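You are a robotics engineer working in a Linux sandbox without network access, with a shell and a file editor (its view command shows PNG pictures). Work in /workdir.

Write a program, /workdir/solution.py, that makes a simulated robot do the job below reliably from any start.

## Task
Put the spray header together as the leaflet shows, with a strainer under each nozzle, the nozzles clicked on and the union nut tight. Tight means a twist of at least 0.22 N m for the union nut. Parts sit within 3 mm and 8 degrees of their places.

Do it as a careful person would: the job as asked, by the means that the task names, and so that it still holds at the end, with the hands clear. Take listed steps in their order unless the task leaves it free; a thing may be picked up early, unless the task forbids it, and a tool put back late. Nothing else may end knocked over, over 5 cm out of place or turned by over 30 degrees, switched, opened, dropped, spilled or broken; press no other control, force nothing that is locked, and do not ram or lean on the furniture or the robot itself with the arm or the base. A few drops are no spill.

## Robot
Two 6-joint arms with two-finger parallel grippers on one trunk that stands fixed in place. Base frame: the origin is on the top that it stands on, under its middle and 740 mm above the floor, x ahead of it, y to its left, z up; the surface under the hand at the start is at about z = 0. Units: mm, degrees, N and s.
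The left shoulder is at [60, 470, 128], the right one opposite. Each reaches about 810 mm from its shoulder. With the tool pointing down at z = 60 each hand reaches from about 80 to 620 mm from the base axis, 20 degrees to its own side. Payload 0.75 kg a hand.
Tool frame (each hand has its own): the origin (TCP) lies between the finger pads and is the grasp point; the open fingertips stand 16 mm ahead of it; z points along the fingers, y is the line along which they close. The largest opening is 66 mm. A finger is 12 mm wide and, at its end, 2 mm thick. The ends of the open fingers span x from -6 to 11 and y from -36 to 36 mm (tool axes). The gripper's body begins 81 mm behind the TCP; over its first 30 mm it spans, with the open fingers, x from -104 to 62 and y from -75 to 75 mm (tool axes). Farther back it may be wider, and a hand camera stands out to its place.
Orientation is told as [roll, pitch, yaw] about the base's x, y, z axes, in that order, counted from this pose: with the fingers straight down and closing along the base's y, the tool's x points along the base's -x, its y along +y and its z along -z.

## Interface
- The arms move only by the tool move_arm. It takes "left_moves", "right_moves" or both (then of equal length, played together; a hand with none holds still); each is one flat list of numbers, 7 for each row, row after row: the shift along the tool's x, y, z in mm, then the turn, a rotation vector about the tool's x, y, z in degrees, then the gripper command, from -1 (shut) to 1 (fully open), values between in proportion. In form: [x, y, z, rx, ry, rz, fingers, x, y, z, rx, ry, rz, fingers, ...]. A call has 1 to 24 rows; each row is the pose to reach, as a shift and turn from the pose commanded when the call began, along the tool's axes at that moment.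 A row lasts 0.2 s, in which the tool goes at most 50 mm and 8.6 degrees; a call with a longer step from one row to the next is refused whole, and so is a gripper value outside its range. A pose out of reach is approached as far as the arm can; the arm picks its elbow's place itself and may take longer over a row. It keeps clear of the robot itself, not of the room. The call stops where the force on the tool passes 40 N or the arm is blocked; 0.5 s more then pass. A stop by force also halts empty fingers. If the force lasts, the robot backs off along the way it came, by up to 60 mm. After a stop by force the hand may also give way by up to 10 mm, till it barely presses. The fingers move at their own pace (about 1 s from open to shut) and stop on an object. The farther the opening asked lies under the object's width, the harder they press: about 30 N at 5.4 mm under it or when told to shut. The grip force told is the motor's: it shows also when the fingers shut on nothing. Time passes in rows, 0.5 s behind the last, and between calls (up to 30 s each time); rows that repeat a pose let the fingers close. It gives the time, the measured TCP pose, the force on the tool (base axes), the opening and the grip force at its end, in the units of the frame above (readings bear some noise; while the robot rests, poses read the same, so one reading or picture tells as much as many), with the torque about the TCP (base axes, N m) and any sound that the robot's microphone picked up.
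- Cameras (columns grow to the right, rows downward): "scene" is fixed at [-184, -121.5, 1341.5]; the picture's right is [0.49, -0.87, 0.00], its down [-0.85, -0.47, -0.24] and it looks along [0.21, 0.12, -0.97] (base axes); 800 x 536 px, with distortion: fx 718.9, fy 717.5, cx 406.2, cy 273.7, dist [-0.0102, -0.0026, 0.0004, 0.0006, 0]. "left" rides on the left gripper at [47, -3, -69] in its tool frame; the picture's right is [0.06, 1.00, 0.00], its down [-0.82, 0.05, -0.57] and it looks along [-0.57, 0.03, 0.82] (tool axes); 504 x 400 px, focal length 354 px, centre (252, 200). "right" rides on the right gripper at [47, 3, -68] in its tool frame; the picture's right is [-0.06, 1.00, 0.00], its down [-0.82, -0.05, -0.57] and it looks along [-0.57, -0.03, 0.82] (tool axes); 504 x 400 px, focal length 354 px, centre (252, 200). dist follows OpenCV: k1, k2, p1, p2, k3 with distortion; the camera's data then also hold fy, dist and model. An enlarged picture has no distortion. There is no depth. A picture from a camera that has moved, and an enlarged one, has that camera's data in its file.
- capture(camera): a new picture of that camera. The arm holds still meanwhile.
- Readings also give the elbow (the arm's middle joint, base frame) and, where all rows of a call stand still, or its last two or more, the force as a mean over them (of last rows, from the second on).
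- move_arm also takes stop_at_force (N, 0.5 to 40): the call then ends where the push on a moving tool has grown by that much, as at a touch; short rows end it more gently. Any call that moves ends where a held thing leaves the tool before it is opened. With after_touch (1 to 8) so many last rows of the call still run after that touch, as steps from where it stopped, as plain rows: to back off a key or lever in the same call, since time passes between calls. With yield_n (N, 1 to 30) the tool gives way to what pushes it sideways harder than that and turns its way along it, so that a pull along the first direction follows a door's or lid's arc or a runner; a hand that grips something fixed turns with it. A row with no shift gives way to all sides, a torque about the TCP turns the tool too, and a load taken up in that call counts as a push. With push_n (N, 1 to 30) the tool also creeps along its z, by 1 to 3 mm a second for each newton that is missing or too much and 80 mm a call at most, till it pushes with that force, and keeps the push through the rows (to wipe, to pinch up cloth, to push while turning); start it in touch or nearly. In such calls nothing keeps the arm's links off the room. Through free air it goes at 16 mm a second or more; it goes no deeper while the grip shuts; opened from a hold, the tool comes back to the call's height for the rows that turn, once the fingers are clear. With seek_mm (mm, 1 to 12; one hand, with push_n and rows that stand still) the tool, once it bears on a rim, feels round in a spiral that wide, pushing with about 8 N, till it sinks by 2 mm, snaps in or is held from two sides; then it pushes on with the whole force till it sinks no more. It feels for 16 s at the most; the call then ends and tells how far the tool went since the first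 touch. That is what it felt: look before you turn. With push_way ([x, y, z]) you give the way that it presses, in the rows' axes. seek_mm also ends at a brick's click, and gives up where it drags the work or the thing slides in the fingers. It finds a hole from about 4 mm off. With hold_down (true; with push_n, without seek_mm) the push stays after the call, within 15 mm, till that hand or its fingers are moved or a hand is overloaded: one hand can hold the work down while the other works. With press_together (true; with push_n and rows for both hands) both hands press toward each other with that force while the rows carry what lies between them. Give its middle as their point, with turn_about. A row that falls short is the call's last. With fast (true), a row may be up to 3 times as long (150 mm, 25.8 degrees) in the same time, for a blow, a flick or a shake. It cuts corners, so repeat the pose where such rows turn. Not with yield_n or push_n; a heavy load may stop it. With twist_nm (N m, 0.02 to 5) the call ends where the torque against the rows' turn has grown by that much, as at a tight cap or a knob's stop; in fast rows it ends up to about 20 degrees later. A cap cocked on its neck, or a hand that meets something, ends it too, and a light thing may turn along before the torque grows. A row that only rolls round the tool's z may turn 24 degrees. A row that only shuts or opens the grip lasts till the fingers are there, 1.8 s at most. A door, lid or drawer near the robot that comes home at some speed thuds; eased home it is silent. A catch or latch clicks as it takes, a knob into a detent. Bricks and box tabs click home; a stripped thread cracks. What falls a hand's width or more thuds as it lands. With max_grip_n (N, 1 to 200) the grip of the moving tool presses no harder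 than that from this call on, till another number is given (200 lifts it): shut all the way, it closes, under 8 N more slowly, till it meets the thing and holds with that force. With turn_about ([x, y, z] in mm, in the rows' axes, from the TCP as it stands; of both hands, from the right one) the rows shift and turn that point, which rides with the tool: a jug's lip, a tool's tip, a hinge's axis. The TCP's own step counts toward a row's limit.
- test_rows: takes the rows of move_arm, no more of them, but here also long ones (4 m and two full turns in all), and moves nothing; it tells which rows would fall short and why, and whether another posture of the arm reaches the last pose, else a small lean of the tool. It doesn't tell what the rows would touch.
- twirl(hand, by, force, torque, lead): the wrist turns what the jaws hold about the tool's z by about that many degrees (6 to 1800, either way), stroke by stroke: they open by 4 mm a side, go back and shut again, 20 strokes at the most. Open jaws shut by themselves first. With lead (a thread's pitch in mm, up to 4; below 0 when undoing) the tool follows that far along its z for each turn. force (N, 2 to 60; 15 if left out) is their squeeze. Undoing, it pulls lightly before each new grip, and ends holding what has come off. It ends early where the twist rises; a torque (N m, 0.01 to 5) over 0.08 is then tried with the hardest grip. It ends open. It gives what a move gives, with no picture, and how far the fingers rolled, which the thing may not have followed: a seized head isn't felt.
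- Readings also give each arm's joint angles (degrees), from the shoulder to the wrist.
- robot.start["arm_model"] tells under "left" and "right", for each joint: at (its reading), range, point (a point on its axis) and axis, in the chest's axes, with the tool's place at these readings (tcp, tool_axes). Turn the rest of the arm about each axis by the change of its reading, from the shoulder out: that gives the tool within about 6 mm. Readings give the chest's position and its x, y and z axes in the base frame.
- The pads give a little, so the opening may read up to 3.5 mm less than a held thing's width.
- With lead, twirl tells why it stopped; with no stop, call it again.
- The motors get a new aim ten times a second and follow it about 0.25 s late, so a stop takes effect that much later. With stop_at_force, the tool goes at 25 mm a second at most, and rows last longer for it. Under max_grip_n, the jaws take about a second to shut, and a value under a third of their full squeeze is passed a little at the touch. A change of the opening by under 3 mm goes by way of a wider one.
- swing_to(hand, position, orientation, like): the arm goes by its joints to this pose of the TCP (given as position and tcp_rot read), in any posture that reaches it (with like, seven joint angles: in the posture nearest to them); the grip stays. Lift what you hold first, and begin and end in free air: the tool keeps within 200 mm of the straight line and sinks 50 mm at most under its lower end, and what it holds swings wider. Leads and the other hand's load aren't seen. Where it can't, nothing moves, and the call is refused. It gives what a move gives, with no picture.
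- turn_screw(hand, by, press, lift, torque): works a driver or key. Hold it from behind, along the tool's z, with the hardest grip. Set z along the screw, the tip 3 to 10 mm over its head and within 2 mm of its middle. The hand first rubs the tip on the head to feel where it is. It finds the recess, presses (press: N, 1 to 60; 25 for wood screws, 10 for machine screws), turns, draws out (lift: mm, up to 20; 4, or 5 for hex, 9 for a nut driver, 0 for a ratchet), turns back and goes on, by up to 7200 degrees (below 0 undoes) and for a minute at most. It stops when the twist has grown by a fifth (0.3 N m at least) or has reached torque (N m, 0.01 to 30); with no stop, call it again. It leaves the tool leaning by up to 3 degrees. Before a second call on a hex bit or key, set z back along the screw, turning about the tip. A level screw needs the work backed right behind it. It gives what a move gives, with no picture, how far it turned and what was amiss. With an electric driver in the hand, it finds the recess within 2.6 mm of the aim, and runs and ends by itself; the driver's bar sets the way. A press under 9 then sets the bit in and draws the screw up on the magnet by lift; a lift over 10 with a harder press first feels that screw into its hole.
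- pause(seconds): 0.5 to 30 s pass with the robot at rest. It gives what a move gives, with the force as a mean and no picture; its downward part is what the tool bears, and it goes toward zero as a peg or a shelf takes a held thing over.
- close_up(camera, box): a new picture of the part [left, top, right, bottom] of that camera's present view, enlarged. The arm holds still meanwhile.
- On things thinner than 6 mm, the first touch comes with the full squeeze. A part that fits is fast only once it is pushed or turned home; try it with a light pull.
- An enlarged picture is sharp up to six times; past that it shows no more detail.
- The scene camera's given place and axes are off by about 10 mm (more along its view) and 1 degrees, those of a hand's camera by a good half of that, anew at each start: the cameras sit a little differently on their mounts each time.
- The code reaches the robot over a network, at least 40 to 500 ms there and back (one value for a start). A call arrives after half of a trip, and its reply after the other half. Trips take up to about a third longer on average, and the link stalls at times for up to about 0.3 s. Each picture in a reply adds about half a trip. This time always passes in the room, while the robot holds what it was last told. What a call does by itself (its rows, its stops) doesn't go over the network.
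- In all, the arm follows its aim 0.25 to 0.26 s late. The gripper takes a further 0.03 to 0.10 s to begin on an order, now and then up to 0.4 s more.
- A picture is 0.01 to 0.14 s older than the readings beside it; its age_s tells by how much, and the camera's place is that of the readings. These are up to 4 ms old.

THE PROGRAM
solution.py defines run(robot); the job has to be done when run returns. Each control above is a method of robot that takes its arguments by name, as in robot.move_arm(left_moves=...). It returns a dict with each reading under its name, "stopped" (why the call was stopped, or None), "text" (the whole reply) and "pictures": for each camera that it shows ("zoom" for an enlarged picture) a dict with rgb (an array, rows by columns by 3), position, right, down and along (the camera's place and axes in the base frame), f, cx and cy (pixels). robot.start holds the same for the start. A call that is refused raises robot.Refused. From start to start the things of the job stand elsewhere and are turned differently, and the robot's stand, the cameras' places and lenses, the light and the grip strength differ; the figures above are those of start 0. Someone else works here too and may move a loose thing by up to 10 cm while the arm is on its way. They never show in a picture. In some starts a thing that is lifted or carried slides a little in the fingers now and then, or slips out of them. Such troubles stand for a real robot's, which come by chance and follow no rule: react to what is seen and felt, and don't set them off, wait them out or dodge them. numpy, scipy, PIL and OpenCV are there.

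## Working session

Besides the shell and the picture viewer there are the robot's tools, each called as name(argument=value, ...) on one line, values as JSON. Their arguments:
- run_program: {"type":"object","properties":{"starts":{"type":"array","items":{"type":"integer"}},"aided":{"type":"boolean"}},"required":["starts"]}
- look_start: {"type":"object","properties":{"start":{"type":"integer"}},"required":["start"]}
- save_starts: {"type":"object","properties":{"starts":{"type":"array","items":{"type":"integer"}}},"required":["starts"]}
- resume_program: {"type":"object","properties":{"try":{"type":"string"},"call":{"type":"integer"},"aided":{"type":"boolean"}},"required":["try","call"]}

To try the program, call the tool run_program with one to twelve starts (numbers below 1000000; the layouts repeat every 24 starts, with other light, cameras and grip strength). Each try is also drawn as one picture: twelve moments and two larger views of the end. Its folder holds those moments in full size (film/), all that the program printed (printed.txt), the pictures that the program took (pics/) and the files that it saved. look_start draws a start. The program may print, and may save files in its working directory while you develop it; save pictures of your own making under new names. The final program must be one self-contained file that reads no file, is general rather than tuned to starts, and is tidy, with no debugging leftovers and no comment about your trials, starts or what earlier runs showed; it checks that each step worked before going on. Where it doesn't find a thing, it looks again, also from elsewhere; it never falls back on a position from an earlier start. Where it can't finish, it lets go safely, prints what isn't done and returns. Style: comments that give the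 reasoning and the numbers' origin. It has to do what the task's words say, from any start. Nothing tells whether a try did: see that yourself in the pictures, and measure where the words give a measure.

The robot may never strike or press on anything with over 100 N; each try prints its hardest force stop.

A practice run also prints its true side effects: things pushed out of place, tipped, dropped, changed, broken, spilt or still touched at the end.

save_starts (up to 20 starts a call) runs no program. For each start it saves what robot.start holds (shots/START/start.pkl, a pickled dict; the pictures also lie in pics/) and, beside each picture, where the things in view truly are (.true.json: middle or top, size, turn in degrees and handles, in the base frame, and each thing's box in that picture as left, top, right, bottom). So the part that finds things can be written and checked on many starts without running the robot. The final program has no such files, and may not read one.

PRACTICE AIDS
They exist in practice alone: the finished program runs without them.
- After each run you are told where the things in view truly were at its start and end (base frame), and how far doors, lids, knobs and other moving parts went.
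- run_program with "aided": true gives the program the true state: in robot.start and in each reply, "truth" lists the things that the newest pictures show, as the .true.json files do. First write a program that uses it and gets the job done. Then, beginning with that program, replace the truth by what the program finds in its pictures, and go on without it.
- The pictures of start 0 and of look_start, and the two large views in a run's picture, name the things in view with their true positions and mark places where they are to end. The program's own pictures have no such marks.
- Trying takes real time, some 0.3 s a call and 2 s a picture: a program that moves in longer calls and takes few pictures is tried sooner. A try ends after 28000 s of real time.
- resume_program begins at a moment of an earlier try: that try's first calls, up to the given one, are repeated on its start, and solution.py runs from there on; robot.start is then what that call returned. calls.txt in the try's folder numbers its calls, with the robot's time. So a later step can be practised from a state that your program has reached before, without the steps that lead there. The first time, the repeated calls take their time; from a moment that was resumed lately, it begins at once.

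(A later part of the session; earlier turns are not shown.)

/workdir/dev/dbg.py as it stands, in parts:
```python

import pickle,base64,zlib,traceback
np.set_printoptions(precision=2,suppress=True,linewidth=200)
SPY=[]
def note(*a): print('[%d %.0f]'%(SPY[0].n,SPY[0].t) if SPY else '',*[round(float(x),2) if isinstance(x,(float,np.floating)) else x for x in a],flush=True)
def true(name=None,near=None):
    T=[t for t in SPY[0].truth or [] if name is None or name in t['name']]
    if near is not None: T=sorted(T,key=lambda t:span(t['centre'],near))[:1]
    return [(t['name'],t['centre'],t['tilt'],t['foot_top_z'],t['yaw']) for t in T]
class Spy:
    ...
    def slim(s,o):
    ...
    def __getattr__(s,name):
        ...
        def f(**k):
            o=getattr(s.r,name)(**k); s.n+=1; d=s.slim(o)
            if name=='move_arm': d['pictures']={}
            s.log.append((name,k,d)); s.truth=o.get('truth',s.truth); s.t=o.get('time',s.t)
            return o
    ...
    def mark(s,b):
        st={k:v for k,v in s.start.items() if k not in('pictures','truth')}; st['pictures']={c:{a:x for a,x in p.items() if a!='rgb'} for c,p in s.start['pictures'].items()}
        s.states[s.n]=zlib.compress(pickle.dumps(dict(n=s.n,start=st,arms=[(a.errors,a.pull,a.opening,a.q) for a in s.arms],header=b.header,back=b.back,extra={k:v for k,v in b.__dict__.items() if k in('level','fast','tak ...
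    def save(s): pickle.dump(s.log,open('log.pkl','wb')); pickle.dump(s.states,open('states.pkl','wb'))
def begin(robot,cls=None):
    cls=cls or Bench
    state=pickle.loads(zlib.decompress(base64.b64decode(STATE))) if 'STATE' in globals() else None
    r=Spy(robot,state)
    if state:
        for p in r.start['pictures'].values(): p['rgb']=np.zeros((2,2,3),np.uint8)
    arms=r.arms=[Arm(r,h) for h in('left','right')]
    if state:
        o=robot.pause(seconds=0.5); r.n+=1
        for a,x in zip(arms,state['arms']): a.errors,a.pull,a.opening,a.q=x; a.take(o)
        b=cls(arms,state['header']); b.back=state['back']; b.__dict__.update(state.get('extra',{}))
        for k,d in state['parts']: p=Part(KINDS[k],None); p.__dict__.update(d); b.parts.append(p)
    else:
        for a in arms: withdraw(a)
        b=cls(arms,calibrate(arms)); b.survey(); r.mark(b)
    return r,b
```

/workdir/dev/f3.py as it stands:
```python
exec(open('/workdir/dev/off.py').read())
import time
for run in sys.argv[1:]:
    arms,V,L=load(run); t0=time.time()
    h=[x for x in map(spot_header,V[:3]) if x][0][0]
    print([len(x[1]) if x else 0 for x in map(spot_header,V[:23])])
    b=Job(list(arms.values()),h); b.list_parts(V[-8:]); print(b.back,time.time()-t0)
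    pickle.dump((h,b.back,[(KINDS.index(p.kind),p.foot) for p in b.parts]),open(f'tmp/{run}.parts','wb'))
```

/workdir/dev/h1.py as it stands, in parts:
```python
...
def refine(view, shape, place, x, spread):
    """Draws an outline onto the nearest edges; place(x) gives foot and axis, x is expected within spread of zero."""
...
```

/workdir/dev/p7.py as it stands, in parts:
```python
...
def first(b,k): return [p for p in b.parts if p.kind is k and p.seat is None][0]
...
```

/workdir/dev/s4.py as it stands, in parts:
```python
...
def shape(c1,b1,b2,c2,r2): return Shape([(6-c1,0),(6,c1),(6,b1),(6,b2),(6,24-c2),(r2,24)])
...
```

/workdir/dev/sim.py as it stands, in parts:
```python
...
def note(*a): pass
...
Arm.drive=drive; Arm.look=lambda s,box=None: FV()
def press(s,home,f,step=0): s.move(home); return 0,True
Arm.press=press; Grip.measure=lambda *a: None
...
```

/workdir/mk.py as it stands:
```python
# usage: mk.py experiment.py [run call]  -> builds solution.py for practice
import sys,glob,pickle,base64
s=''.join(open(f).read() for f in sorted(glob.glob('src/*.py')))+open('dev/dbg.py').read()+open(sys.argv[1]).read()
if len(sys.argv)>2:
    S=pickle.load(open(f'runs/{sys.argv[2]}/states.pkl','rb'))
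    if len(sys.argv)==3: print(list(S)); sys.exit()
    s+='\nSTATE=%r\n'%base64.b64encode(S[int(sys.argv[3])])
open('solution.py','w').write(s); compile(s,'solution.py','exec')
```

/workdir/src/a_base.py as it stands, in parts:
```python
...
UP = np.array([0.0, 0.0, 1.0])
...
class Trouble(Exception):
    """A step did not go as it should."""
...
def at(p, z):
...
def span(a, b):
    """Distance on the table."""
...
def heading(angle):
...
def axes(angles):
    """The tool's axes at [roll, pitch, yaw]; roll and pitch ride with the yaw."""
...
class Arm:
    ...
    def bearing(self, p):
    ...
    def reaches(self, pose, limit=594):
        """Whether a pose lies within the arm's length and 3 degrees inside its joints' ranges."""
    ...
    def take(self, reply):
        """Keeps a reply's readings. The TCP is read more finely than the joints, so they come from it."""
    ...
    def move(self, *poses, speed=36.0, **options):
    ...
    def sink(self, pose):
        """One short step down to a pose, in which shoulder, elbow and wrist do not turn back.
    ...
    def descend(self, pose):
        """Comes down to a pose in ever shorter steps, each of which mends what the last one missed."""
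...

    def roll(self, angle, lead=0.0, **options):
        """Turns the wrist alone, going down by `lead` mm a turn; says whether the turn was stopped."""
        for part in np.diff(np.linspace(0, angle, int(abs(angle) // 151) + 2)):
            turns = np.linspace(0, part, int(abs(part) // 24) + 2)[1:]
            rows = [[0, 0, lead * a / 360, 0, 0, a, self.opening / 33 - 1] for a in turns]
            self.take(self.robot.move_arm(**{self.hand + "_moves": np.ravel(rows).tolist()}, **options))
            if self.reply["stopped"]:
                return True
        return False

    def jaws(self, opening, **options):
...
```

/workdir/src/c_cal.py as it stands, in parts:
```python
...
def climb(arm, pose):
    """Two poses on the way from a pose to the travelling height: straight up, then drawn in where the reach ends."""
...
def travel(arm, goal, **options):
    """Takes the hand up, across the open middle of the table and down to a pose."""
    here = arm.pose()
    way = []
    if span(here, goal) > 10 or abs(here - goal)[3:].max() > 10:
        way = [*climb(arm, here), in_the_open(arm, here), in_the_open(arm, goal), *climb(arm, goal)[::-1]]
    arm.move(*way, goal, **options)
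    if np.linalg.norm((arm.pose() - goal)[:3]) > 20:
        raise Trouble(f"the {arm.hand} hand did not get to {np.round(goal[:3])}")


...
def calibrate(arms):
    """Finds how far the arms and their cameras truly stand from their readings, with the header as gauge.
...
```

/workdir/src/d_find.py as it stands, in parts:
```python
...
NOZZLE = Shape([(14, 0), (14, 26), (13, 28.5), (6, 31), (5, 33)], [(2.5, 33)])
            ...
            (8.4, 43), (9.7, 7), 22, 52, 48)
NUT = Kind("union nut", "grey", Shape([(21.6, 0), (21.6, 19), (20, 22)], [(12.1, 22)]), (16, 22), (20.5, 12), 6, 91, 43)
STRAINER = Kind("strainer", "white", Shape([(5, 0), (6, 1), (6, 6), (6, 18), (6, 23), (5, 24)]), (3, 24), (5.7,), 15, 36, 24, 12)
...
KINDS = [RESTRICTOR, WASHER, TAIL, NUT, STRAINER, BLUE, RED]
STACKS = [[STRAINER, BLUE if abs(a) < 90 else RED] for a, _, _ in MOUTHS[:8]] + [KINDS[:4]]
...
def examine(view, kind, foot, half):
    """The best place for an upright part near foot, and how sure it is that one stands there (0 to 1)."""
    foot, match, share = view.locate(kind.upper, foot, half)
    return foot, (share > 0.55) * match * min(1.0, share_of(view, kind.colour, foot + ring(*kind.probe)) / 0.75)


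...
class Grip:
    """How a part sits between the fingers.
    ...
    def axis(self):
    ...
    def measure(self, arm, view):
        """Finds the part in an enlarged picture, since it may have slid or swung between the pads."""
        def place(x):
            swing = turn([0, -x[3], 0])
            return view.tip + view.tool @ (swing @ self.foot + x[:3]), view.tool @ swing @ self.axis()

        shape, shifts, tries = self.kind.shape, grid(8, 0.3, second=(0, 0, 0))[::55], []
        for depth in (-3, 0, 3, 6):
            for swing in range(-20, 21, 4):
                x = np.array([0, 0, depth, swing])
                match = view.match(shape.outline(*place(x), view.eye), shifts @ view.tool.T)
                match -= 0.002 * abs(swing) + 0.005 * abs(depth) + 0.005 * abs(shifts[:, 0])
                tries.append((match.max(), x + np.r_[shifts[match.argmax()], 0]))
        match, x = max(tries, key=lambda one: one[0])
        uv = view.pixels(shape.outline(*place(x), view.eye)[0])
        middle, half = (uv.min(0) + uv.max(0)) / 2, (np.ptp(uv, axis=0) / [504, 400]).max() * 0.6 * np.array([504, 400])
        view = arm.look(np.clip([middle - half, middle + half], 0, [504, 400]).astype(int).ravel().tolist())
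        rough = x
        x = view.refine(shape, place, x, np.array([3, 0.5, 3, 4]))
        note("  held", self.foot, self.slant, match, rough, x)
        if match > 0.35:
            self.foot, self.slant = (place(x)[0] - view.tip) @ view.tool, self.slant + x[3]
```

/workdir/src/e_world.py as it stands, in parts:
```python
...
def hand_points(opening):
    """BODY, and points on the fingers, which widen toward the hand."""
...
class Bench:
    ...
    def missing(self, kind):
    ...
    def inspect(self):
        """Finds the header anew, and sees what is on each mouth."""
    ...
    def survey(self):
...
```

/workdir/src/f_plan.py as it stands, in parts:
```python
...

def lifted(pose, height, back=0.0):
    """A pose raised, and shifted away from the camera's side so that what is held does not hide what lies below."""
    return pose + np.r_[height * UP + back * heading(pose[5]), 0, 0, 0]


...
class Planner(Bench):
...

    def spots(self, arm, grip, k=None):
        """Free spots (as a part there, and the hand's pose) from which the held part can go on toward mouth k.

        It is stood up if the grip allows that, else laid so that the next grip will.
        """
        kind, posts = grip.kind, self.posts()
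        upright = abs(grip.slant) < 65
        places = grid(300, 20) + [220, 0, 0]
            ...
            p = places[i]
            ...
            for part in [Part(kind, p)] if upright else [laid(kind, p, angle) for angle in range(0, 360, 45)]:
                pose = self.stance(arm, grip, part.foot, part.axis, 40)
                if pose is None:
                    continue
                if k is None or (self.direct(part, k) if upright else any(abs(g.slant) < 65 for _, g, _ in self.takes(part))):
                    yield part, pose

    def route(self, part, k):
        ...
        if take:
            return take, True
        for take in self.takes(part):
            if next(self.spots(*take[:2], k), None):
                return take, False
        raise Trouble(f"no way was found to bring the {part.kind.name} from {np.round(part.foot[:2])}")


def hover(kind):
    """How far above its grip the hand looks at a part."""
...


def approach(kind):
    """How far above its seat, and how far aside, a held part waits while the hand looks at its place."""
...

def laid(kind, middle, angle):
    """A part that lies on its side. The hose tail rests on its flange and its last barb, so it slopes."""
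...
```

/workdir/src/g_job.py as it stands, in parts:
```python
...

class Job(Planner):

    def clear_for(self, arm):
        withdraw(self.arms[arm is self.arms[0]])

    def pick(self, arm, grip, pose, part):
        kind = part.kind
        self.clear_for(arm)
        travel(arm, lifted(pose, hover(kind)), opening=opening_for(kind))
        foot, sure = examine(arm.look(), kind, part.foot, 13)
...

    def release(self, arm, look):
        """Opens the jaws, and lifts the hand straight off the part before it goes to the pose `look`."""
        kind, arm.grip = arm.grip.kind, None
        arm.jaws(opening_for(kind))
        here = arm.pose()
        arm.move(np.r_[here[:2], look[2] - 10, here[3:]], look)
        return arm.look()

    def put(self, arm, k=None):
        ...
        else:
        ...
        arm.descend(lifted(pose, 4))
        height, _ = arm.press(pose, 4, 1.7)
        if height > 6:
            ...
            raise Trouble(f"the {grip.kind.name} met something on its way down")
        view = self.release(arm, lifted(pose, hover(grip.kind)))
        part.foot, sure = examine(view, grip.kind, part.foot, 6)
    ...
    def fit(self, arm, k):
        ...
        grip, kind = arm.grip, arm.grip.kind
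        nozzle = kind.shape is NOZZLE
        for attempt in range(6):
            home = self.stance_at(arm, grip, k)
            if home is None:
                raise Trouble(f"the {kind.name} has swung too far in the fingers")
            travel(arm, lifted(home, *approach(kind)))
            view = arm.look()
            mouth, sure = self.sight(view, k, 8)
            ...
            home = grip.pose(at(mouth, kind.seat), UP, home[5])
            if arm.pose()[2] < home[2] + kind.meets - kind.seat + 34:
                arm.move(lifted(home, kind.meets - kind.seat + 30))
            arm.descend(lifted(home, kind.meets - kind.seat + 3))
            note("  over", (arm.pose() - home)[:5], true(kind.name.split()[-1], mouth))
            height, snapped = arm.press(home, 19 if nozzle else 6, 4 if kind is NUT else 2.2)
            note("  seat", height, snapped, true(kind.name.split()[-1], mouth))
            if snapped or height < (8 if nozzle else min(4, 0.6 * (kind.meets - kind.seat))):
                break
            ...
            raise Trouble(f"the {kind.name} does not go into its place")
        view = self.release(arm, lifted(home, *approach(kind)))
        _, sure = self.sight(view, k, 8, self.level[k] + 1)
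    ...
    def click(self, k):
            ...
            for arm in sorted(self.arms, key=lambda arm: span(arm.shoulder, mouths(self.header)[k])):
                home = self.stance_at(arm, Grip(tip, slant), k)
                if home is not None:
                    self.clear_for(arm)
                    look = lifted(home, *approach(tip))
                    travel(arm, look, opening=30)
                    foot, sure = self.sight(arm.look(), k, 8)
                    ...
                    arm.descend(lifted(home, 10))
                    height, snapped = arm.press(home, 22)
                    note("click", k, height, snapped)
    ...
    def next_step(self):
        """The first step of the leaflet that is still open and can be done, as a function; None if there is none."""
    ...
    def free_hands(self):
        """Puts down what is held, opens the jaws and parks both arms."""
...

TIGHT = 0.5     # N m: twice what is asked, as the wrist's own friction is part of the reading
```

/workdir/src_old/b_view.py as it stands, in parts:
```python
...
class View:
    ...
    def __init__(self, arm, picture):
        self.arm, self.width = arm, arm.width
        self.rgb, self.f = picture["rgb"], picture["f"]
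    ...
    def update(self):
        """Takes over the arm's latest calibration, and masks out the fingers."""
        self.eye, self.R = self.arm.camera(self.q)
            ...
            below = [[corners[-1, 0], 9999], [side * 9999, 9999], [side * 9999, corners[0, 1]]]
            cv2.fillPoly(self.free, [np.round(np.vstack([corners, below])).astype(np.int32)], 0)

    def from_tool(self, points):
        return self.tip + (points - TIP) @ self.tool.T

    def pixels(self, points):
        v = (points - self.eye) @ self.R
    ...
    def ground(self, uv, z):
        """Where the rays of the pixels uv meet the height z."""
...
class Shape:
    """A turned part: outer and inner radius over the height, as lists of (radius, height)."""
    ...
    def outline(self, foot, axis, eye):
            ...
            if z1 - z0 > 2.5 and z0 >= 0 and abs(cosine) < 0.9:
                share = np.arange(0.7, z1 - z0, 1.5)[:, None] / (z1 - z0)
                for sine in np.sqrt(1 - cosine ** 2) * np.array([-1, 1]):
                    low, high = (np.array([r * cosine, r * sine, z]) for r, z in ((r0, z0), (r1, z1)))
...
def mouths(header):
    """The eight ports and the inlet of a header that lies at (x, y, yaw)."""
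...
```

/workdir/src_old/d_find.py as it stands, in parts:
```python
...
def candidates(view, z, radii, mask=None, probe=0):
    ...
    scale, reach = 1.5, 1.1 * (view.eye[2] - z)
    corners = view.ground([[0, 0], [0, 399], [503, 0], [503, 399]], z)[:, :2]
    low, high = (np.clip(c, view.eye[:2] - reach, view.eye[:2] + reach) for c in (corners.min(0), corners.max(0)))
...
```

View /workdir/tmp/m.png

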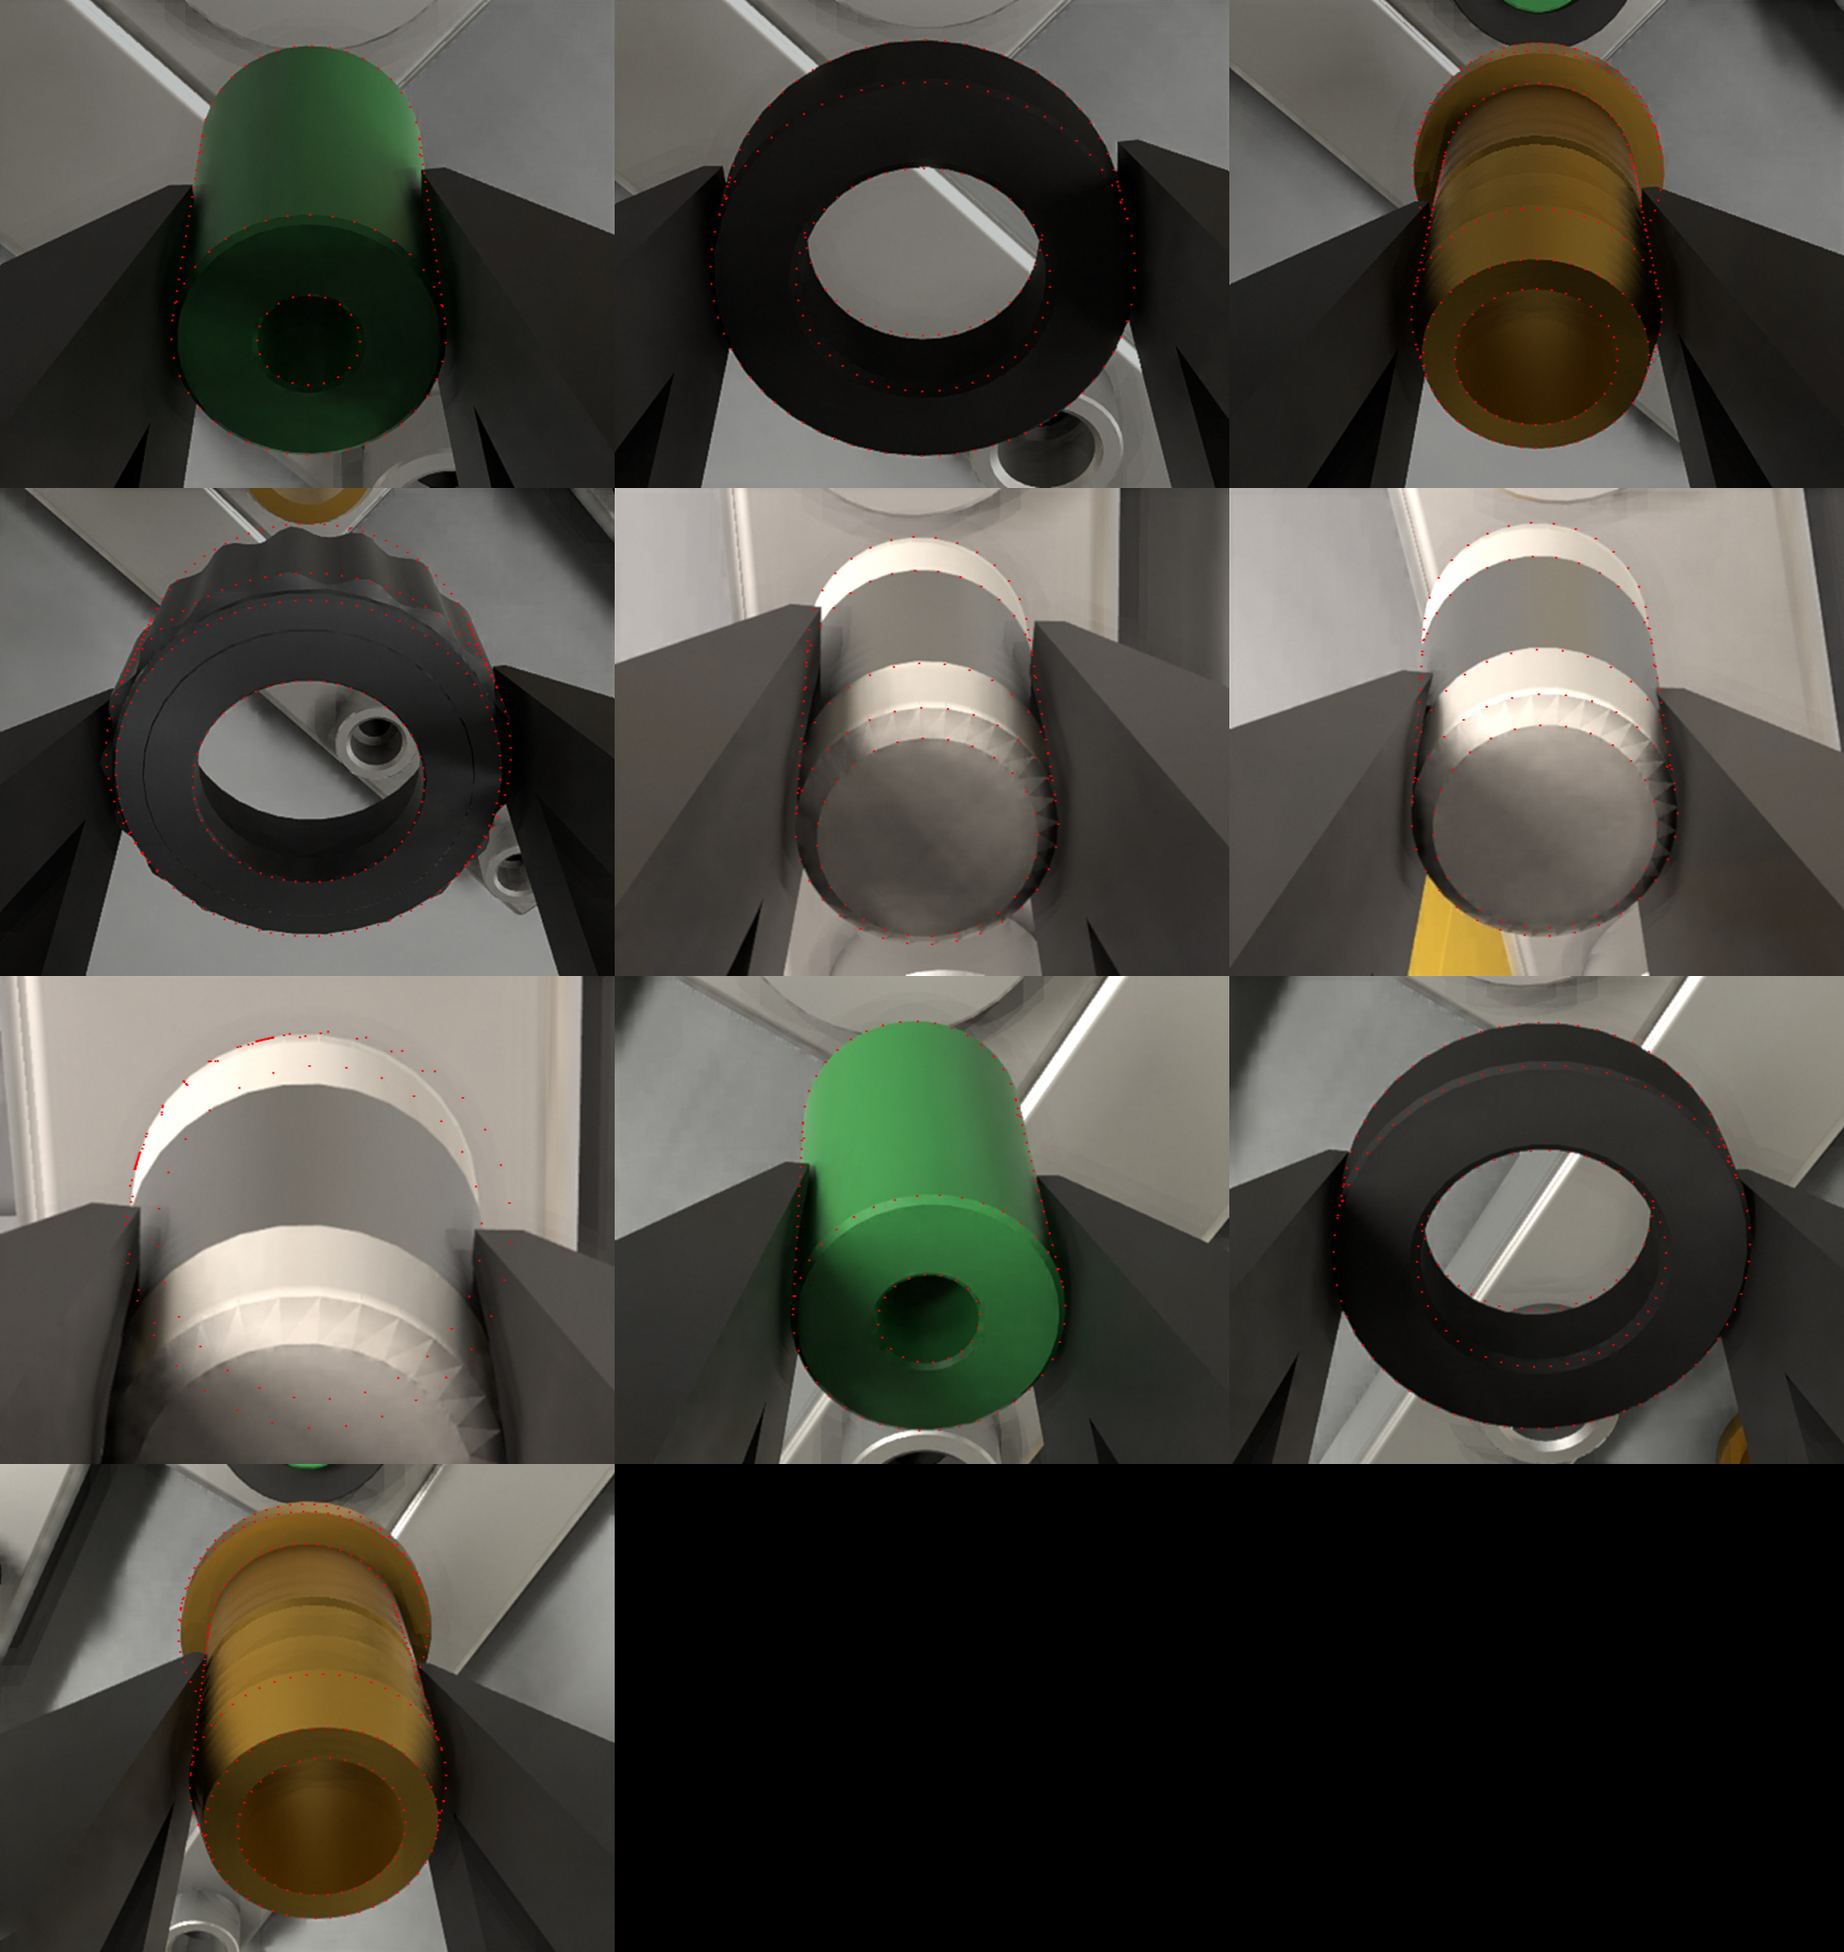

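```bash
cd /workdir; cat > ed.py <<'E'
def sub(f,*pairs):
    f='/workdir/'+(f if '/' in f else 'src/'+f); s=open(f).read()
    for a,b in zip(pairs[::2],pairs[1::2]):
        assert s.count(a)==1,(f,s.count(a),a); s=s.replace(a,b)
    open(f,'w').write(s)
def between(f,a,b,new):
    f='/workdir/'+(f if '/' in f else 'src/'+f); s=open(f).read(); i=s.index(a); j=s.index(b,i) if b else len(s)
    open(f,'w').write(s[:i]+new+s[j:])
E
python3 - <<'E'
from ed import *
sub('b_view.py','''                share = np.arange(0.7, z1 - z0, 1.5)[:, None] / (z1 - z0)
''','''                count = int((z1 - z0) * min(0.7, 1.5 * eye[0] / np.linalg.norm(eye)))       # fewer when seen end on
                share = (np.arange(count)[:, None] + 0.5) / max(count, 1)
''',
'self.arm, self.width = arm, arm.width','self.arm, self.width, self.grip = arm, arm.width, arm.grip',
'and masks out the fingers."""','and masks out the fingers and what they hold."""',
'''            cv2.fillPoly(self.free, [np.round(np.vstack([corners, below])).astype(np.int32)], 0)
''','''            cv2.fillPoly(self.free, [np.round(np.vstack([corners, below])).astype(np.int32)], 0)
        if self.grip:
            points, _ = self.grip.kind.shape.outline(self.tip + self.tool @ self.grip.foot, self.tool @ self.grip.axis(), self.eye)
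            cv2.fillConvexPoly(self.free, cv2.convexHull(self.pixels(points).astype(np.int32)), 0)
            self.free = cv2.erode(self.free, np.ones((7, 7)))
''')
sub('d_find.py','Shape([(21.6, 0), (21.6, 19), (20, 22)], [(12.1, 22)])','Shape([(21.5, 0), (21.5, 20), (20.4, 22)], [(12.1, 14), (12.1, 22)])','(share > 0.55) * match','(share > 0.45) * match')
between('d_find.py','        shape, shifts, tries =',None,'''        shape, slides, tries = self.kind.shape, np.arange(-8, 8.1, 0.3), []
        for depth in (-3, 0, 3, 6, 9):
            for swing in range(-20, 21, 4):
                outline = shape.outline(*place(np.array([0, 0, depth, swing])), view.eye)
                match = view.match(outline, slides[:, None] * view.tool[:, 0]) - 0.005 * (abs(slides) + abs(depth) + abs(swing))
                tries.append((match.max(), np.array([slides[match.argmax()], 0, depth, swing])))
        starts = [x for _, x in sorted(tries, key=lambda one: -one[0])[:4]] + [np.zeros(4)]
        uv = np.vstack([view.pixels(shape.outline(*place(x), view.eye)[0]) for x in starts])
        middle, half = (uv.min(0) + uv.max(0)) / 2, (np.ptp(uv, axis=0) / SIZE).max() * 0.6 * SIZE
        view = arm.look(np.clip([middle - half, middle + half], 0, SIZE).astype(int).ravel().tolist())
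        fits = [view.refine(shape, place, x, np.array([3, 0.5, 3, 4])) for x in starts]
        matches = [view.match(shape.outline(*place(x), view.eye), np.zeros((1, 3)))[0] - 0.003 * abs(x).sum() for x in fits]
        x = fits[np.argmax(matches)]
        note("  held", self.foot, self.slant, max(matches), np.array(matches), x)
        if max(matches) > 0.3:
            self.foot, self.slant = (place(x)[0] - view.tip) @ view.tool, self.slant + x[3]
''')
sub('b_view.py','GRAIN = ','SIZE = np.array([504, 400])     # of the hands\' pictures\nGRAIN = ','view.ground([[0, 0], [0, 399], [503, 0], [503, 399]], z)','view.ground(SIZE * [[0, 0], [0, 1], [1, 0], [1, 1]], z)')
between('a_base.py','    def press(','    def roll(','''    def press(self, home, force, step, enough=-7):
        """Steps down toward a pose, till something pushes back this hard, a snap is heard or the hand is low enough.

        Says how high above that pose it then stands, and whether it snapped. The soft joints add some 2.5 N a mm.
        """
        free, snapped = self.push, False
        for _ in range(30):
            height = self.pose()[2] - home[2]
            if self.push - free > force or snapped or height < enough:
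                break
            self.sink(home + np.r_[0, 0, height - step(height), 0, 0, 0])
            snapped = "snap" in self.reply["text"]
            note("  press", self.pose()[:3] - home[:3], self.push - free, snapped)
        return self.pose()[2] - home[2], snapped

''')
between('f_plan.py','def lifted(','    def spots(','''def lifted(pose, height):
    return pose + np.r_[0, 0, height, 0, 0, 0]


def backed(pose, grip):
    """The pose from which the empty hand looks at a part that it grips at `pose`: 38 mm short of its top."""
    distance = grip.kind.shape.height - grip.kind.grip + 38
    return np.r_[pose[:3] - distance * axes(pose[3:])[:, 2], pose[3:]]


def waiting(pose, grip):
    """The pose from which the hand looks at a mouth: the held part is 35 mm over it, and aside so as not to hide it."""
    kind = grip.kind
    aside = (kind.shape.radius + 1 + 0.75 * grip.slant) * heading(pose[5])
    return lifted(pose, kind.meets - kind.seat + 35) + np.r_[aside, 0, 0, 0]


def opening_for(kind):
    return min(kind.width + 15, 66)


class Planner(Bench):

    def stance(self, arm, grip, foot, axis=UP, looking=backed):
        """The best pose for holding a part here, and its merit; None if there is none.

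        Room counts up to 14 mm. Near full stretch the arm steps coarsely, which counts against a pose.
        """
        middle = arm.bearing(foot)
        yaws = middle + np.arange(-165, 166, 15)
        if abs(axis[2]) < 0.7:      # the fingers must close across a lying part
            yaws = np.degrees(np.arctan2(axis[1], axis[0])) + np.arange(-360, 361, 180)
        posts, hand, options = self.posts(foot), hand_points(opening_for(grip.kind)), []
        for yaw in yaws[abs(yaws - middle) < 167]:
            pose = grip.pose(foot, axis, yaw)
            look = looking(pose, grip)
            stretch = max(arm.stretch(look), arm.stretch(lifted(pose, look[2] - pose[2])))
            if abs(pose[4]) < 62 and stretch < 594:
                room = min(self.room(pose, hand, posts), self.room(look, hand, posts))
                # The forearm must pass the trunk, which stands at the origin.
                forearm = np.linspace(arm.shoulder, pose[:3] - 216 * axes(pose[3:])[:, 2], 20)
                if room > 3 and np.hypot(*forearm.T[:2]).min() > 75:
                    options.append((min(room, 14) - abs(yaw - middle) / 60 - max(stretch - 565, 0) / 6, pose, look))
        for merit, pose, look in sorted(options, key=lambda option: -option[0]):
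            if arm.reaches(pose) and arm.reaches(look) and arm.reaches(climb(arm, look)[1], 600):
                return pose, merit
        return None

    def stance_at(self, arm, grip, k):
        """The same for a part at home on mouth k."""
        return self.stance(arm, grip, at(mouths(self.header)[k], grip.kind.seat), looking=waiting)

    def takes(self, part):
        """The ways of taking a part (merit, arm, grip, pose), the best first.

        A slight slant lengthens the reach. The hand pitches 38 degrees one way and 52 the other before it
        meets the table, which together is the quarter turn that stands a lying part up.
        """
        slants = (0, -12, 12, -22, 22) if part.axis[2] > 0.7 else (38, -52, 90, -90) if part.axis[2] > -0.7 else (128, -142)
        takes = []
        for arm in self.arms:
            for grip in (Grip(part.kind, slant) for slant in slants):
                stance = self.stance(arm, grip, part.foot, part.axis)
                if stance:
                    takes.append((stance[1] - abs(grip.slant) / 6, arm, grip, stance[0]))
        return sorted(takes, key=lambda take: -take[0])

    def direct(self, part, k):
        """The best way of taking a part with which it can go straight onto mouth k; None if there is none."""
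        ways = [(take, self.stance_at(*take[1:3], k)) for take in self.takes(part) if abs(take[2].slant) < 30]
        return max(((take[0] + stance[1], *take[1:]) for take, stance in ways if stance), key=lambda take: take[0], default=None)

''')
sub('f_plan.py','''                pose = self.stance(arm, grip, part.foot, part.axis, 40)
                if pose is None:
                    continue
                if k is None or (self.direct(part, k) if upright else any(abs(g.slant) < 65 for _, g, _ in self.takes(part))):
                    yield part, pose
''','''                stance = self.stance(arm, grip, part.foot, part.axis)
                if stance and (k is None or (self.direct(part, k) if upright else any(abs(t[2].slant) < 65 for t in self.takes(part)))):
                    yield part, stance[0]
''','return take, True','return take[1:], True','*take[:2], k), None):\n                return take, False','*take[1:3], k), None):\n                return take[1:], False')
between('f_plan.py','def hover(','def laid(','')
sub('g_job.py','travel(arm, lifted(pose, hover(kind)), opening','travel(arm, backed(pose, grip), opening',
'''    def release(self, arm, look):
        """Opens the jaws, and lifts the hand straight off the part before it goes to the pose `look`."""
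        kind, arm.grip = arm.grip.kind, None
        arm.jaws(opening_for(kind))
        here = arm.pose()
        arm.move(np.r_[here[:2], look[2] - 10, here[3:]], look)
        return arm.look()
''','''    def release(self, arm):
        """Opens the jaws, lifts the hand straight off the part and looks at it."""
        grip, arm.grip, here = arm.grip, None, arm.pose()
        look = backed(here, grip)
        arm.jaws(opening_for(grip.kind))
        arm.move(lifted(here, 0.7 * (look[2] - here[2])), look)
        return arm.look()
''',
'arm.press(pose, 4, 1.7)','arm.press(pose, 4, lambda height: 1.8)',
'self.release(arm, lifted(pose, hover(grip.kind)))','self.release(arm)',
'''            home = self.stance_at(arm, grip, k)
            if home is None:
                raise Trouble(f"the {kind.name} has swung too far in the fingers")
            travel(arm, lifted(home, *approach(kind)))
''','''            stance = self.stance_at(arm, grip, k)
            if stance is None:
                raise Trouble(f"the {kind.name} has swung too far in the fingers")
            home = stance[0]
            travel(arm, waiting(home, grip))
''',
'''            if arm.pose()[2] < home[2] + kind.meets - kind.seat + 34:
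                arm.move(lifted(home, kind.meets - kind.seat + 30))
            arm.descend(lifted(home, kind.meets - kind.seat + 3))
''','''            arm.move(lifted(home, depth + 22))
            arm.descend(lifted(home, depth + 3))
''',
'nozzle = kind.shape is NOZZLE','nozzle, depth = kind.shape is NOZZLE, kind.meets - kind.seat',
'arm.press(home, 19 if nozzle else 6, 4 if kind is NUT else 2.2)','''arm.press(home, 19 if nozzle else 6, lambda h: 0.5 * h - 3 if 13 < h < depth - 4 else 3.5,
                                        1.5 if depth > 6 and not nozzle else -7)''',
'min(4, 0.6 * (kind.meets - kind.seat))','min(4, 0.6 * depth)',
'''            here = arm.pose()
            arm.move(lifted(here, home[2] + approach(kind)[0] - here[2]))
''','''            arm.move(lifted(arm.pose(), depth + 20 - height))
''',
'self.release(arm, lifted(home, *approach(kind)))','self.release(arm)',
'''                home = self.stance_at(arm, Grip(tip, slant), k)
                if home is not None:
                    self.clear_for(arm)
                    look = lifted(home, *approach(tip))
''','''                stance = self.stance(arm, Grip(tip, slant), at(mouths(self.header)[k], 57))
                if stance:
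                    self.clear_for(arm)
                    home = stance[0]
                    look = backed(home, Grip(tip, slant))
''','arm.press(home, 22)','arm.press(home, 22, lambda height: 3)')
sub('c_cal.py','if span(here, goal) > 10 or abs(here - goal)[3:].max() > 10:','if span(here, goal) > 30 or abs(here - goal)[3:].max() > 20:')
sub('dev/dbg.py','o=getattr(s.r,name)(**k); s.n+=1; d=s.slim(o)',"t0=time.time(); o=getattr(s.r,name)(**k); s.n+=1; t1=time.time(); d=s.slim(o); d['wall']=(t0,t1,time.process_time(),list(o.get('pictures',{})))",'import pickle,','import time,pickle,')
sub('dev/sim.py','def press(s,home,f,step=0)','def press(s,home,*a)')
E
export OMP_NUM_THREADS=1 OPENBLAS_NUM_THREADS=1; (python3 dev/sim.py 0 1 4 5 8 10 > tmp/a.txt 2>&1 & python3 dev/f3.py 015_start4 > tmp/b.txt 2>&1; wait); cat tmp/a.txt tmp/b.txt; python3 mk.py dev/q1.py 027_start4
```

```text
0 15 fL wL12 hL sL sL sL sL sL sL sL sL-12 bR22 bR-22 rL-22 rL-22 (np.float64(15.8), 'right', array([255.,  87.,  91.,  -0., -22.,  71.])) 1275 272 10
1 15 fL12 wL hL sL sL sL sL sL sL sL sL bL-12 bR-22 rL22 rL-22 (np.float64(15.8), 'right', array([126., 131.,  91.,  -0., -22.,  99.])) 1209 268 9
4 15 fR12 wR22 hR sL sL sL sL-12 sR-22 sR-22 sR-22 sR-12 bR bR rR rR (np.float64(16.7), 'right', array([ 193., -113.,   71.,   -0.,   22.,   70.])) 1282 276 10
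5 15 fL12 wL hL sL12 sL sL sL sL sL sL sL bL bR >(120,100) bL rL-12 rL-22 (np.float64(18.0), 'left', array([237., 103.,  70.,   0.,   0., -64.])) 1302 288 13
8 15 fL wL12 hL sL sL sL sL sL12 sL sL sL bR >(80,100) bL bR22 bR rR >(80,100) rL (np.float64(14.1), 'right', array([246., 121.,  95.,   0.,  22., 237.])) 1470 314 13
10 15 fR12 wR12 hR sL sL sL sL12 sR-22 sR-22 sR-22 sR22 bR bR rR rR (np.float64(18.0), 'right', array([222., -89.,  70.,   0.,   0.,  67.])) 1371 282 10
[0, 6, 0, 7, 0, 0, 0, 0, 0, 8, 0, 0, 0, 7, 7, 0, 0, 0, 7, 0, 6, 0, 6]
union nut [(349, -244, 0, 0.76)]
blue nozzle [(81, -340, 0, 0.88), (211, -392, 0, 0.83), (353, -317, 0, 0.76), (338, -448, 0, 0.61)]
red nozzle [(41, -274, 0, 0.92), (143, -302, 0, 0.86), (228, -333, 0, 0.85), (295, -312, 0, 0.79), (295, 310, 0, 0.55)]
hose tail [(342, -157, 0, 0.83), (229, 313, 0, 0.57)]
flow restrictor [(357, -36, 0, 0.85)]
washer [(341, -90, 0, 0.93)]
strainer [(123, 168, 4, 0.97), (163, 187, 4, 0.96), (182, 147, 4, 0.95), (83, 148, 4, 0.94), (222, 168, 4, 0.93), (203, 206, 4, 0.9), (143, 128, 4, 0.88), (103, 108, 4, 0.85), (420, -158, 0, 0.56)]
385.8116135853318 60.74070405960083
[72, 104, 134, 159, 196, 236, 264, 296]
```

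```bash
cd /workdir; python3 - <<'E'
from ed import *
sub('g_job.py','''

TIGHT = 0.5 ''','''
    def undone(self):
        """What is still open, in words."""
        todo = [f"{len(self.missing(kind))} x {kind.name} not fitted" for kind in KINDS if self.missing(kind)]
        loose = [stack[-1] for k, stack in enumerate(STACKS) if self.level[k] == len(stack) and k not in self.fast]
        return todo + [f"{kind.name} not {'tight' if kind is NUT else 'clicked on'}" for kind in loose]

    def work(self):
        """Works through the leaflet. After any trouble, and at the end, it takes stock with empty hands."""
        for _ in range(10):
            try:
                self.free_hands()
                if self.begun:
                    self.inspect()
                if not self.undone():
                    return
                if not (self.begun and self.fresh):
                    self.survey()
                self.begun = True
                mark(self)
                if not self.next_step():
                    return
                while step := self.next_step():
                    step()
                    mark(self)
            except Trouble as trouble:
                note("TROUBLE", trouble, [t for t in true() if t[2] > 10])
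                print(f"Trouble: {trouble}.")


TIGHT = 0.5 ''','''class Job(Planner):
''','''class Job(Planner):

    def __init__(self, arms, header):
        super().__init__(arms, header)
        self.relayed = self.begun = self.fresh = False
''')
sub('dev/dbg.py',"'relayed')","'relayed','begun')","b=cls(arms,calibrate(arms)); b.survey(); r.mark(b)","b=cls(arms,calibrate(arms))","def true(","def mark(b): SPY[0].mark(b)\ndef true(")
E
cat > dev/q1.py <<'E'
def run(robot):
    r,b=begin(robot,Job)
    try:
        if 'STATE' in globals():
            b.begun=True
            try:
                while step:=b.next_step(): step(); mark(b)
            except Trouble as t: note('TROUBLE',t)
        b.work(); b.free_hands(); note('UNDONE',b.undone())
    except Exception: traceback.print_exc()
    finally:
        r.save(); print('.\n'*700)
E
python3 mk.py dev/q1.py
```

```text
(no output)
```

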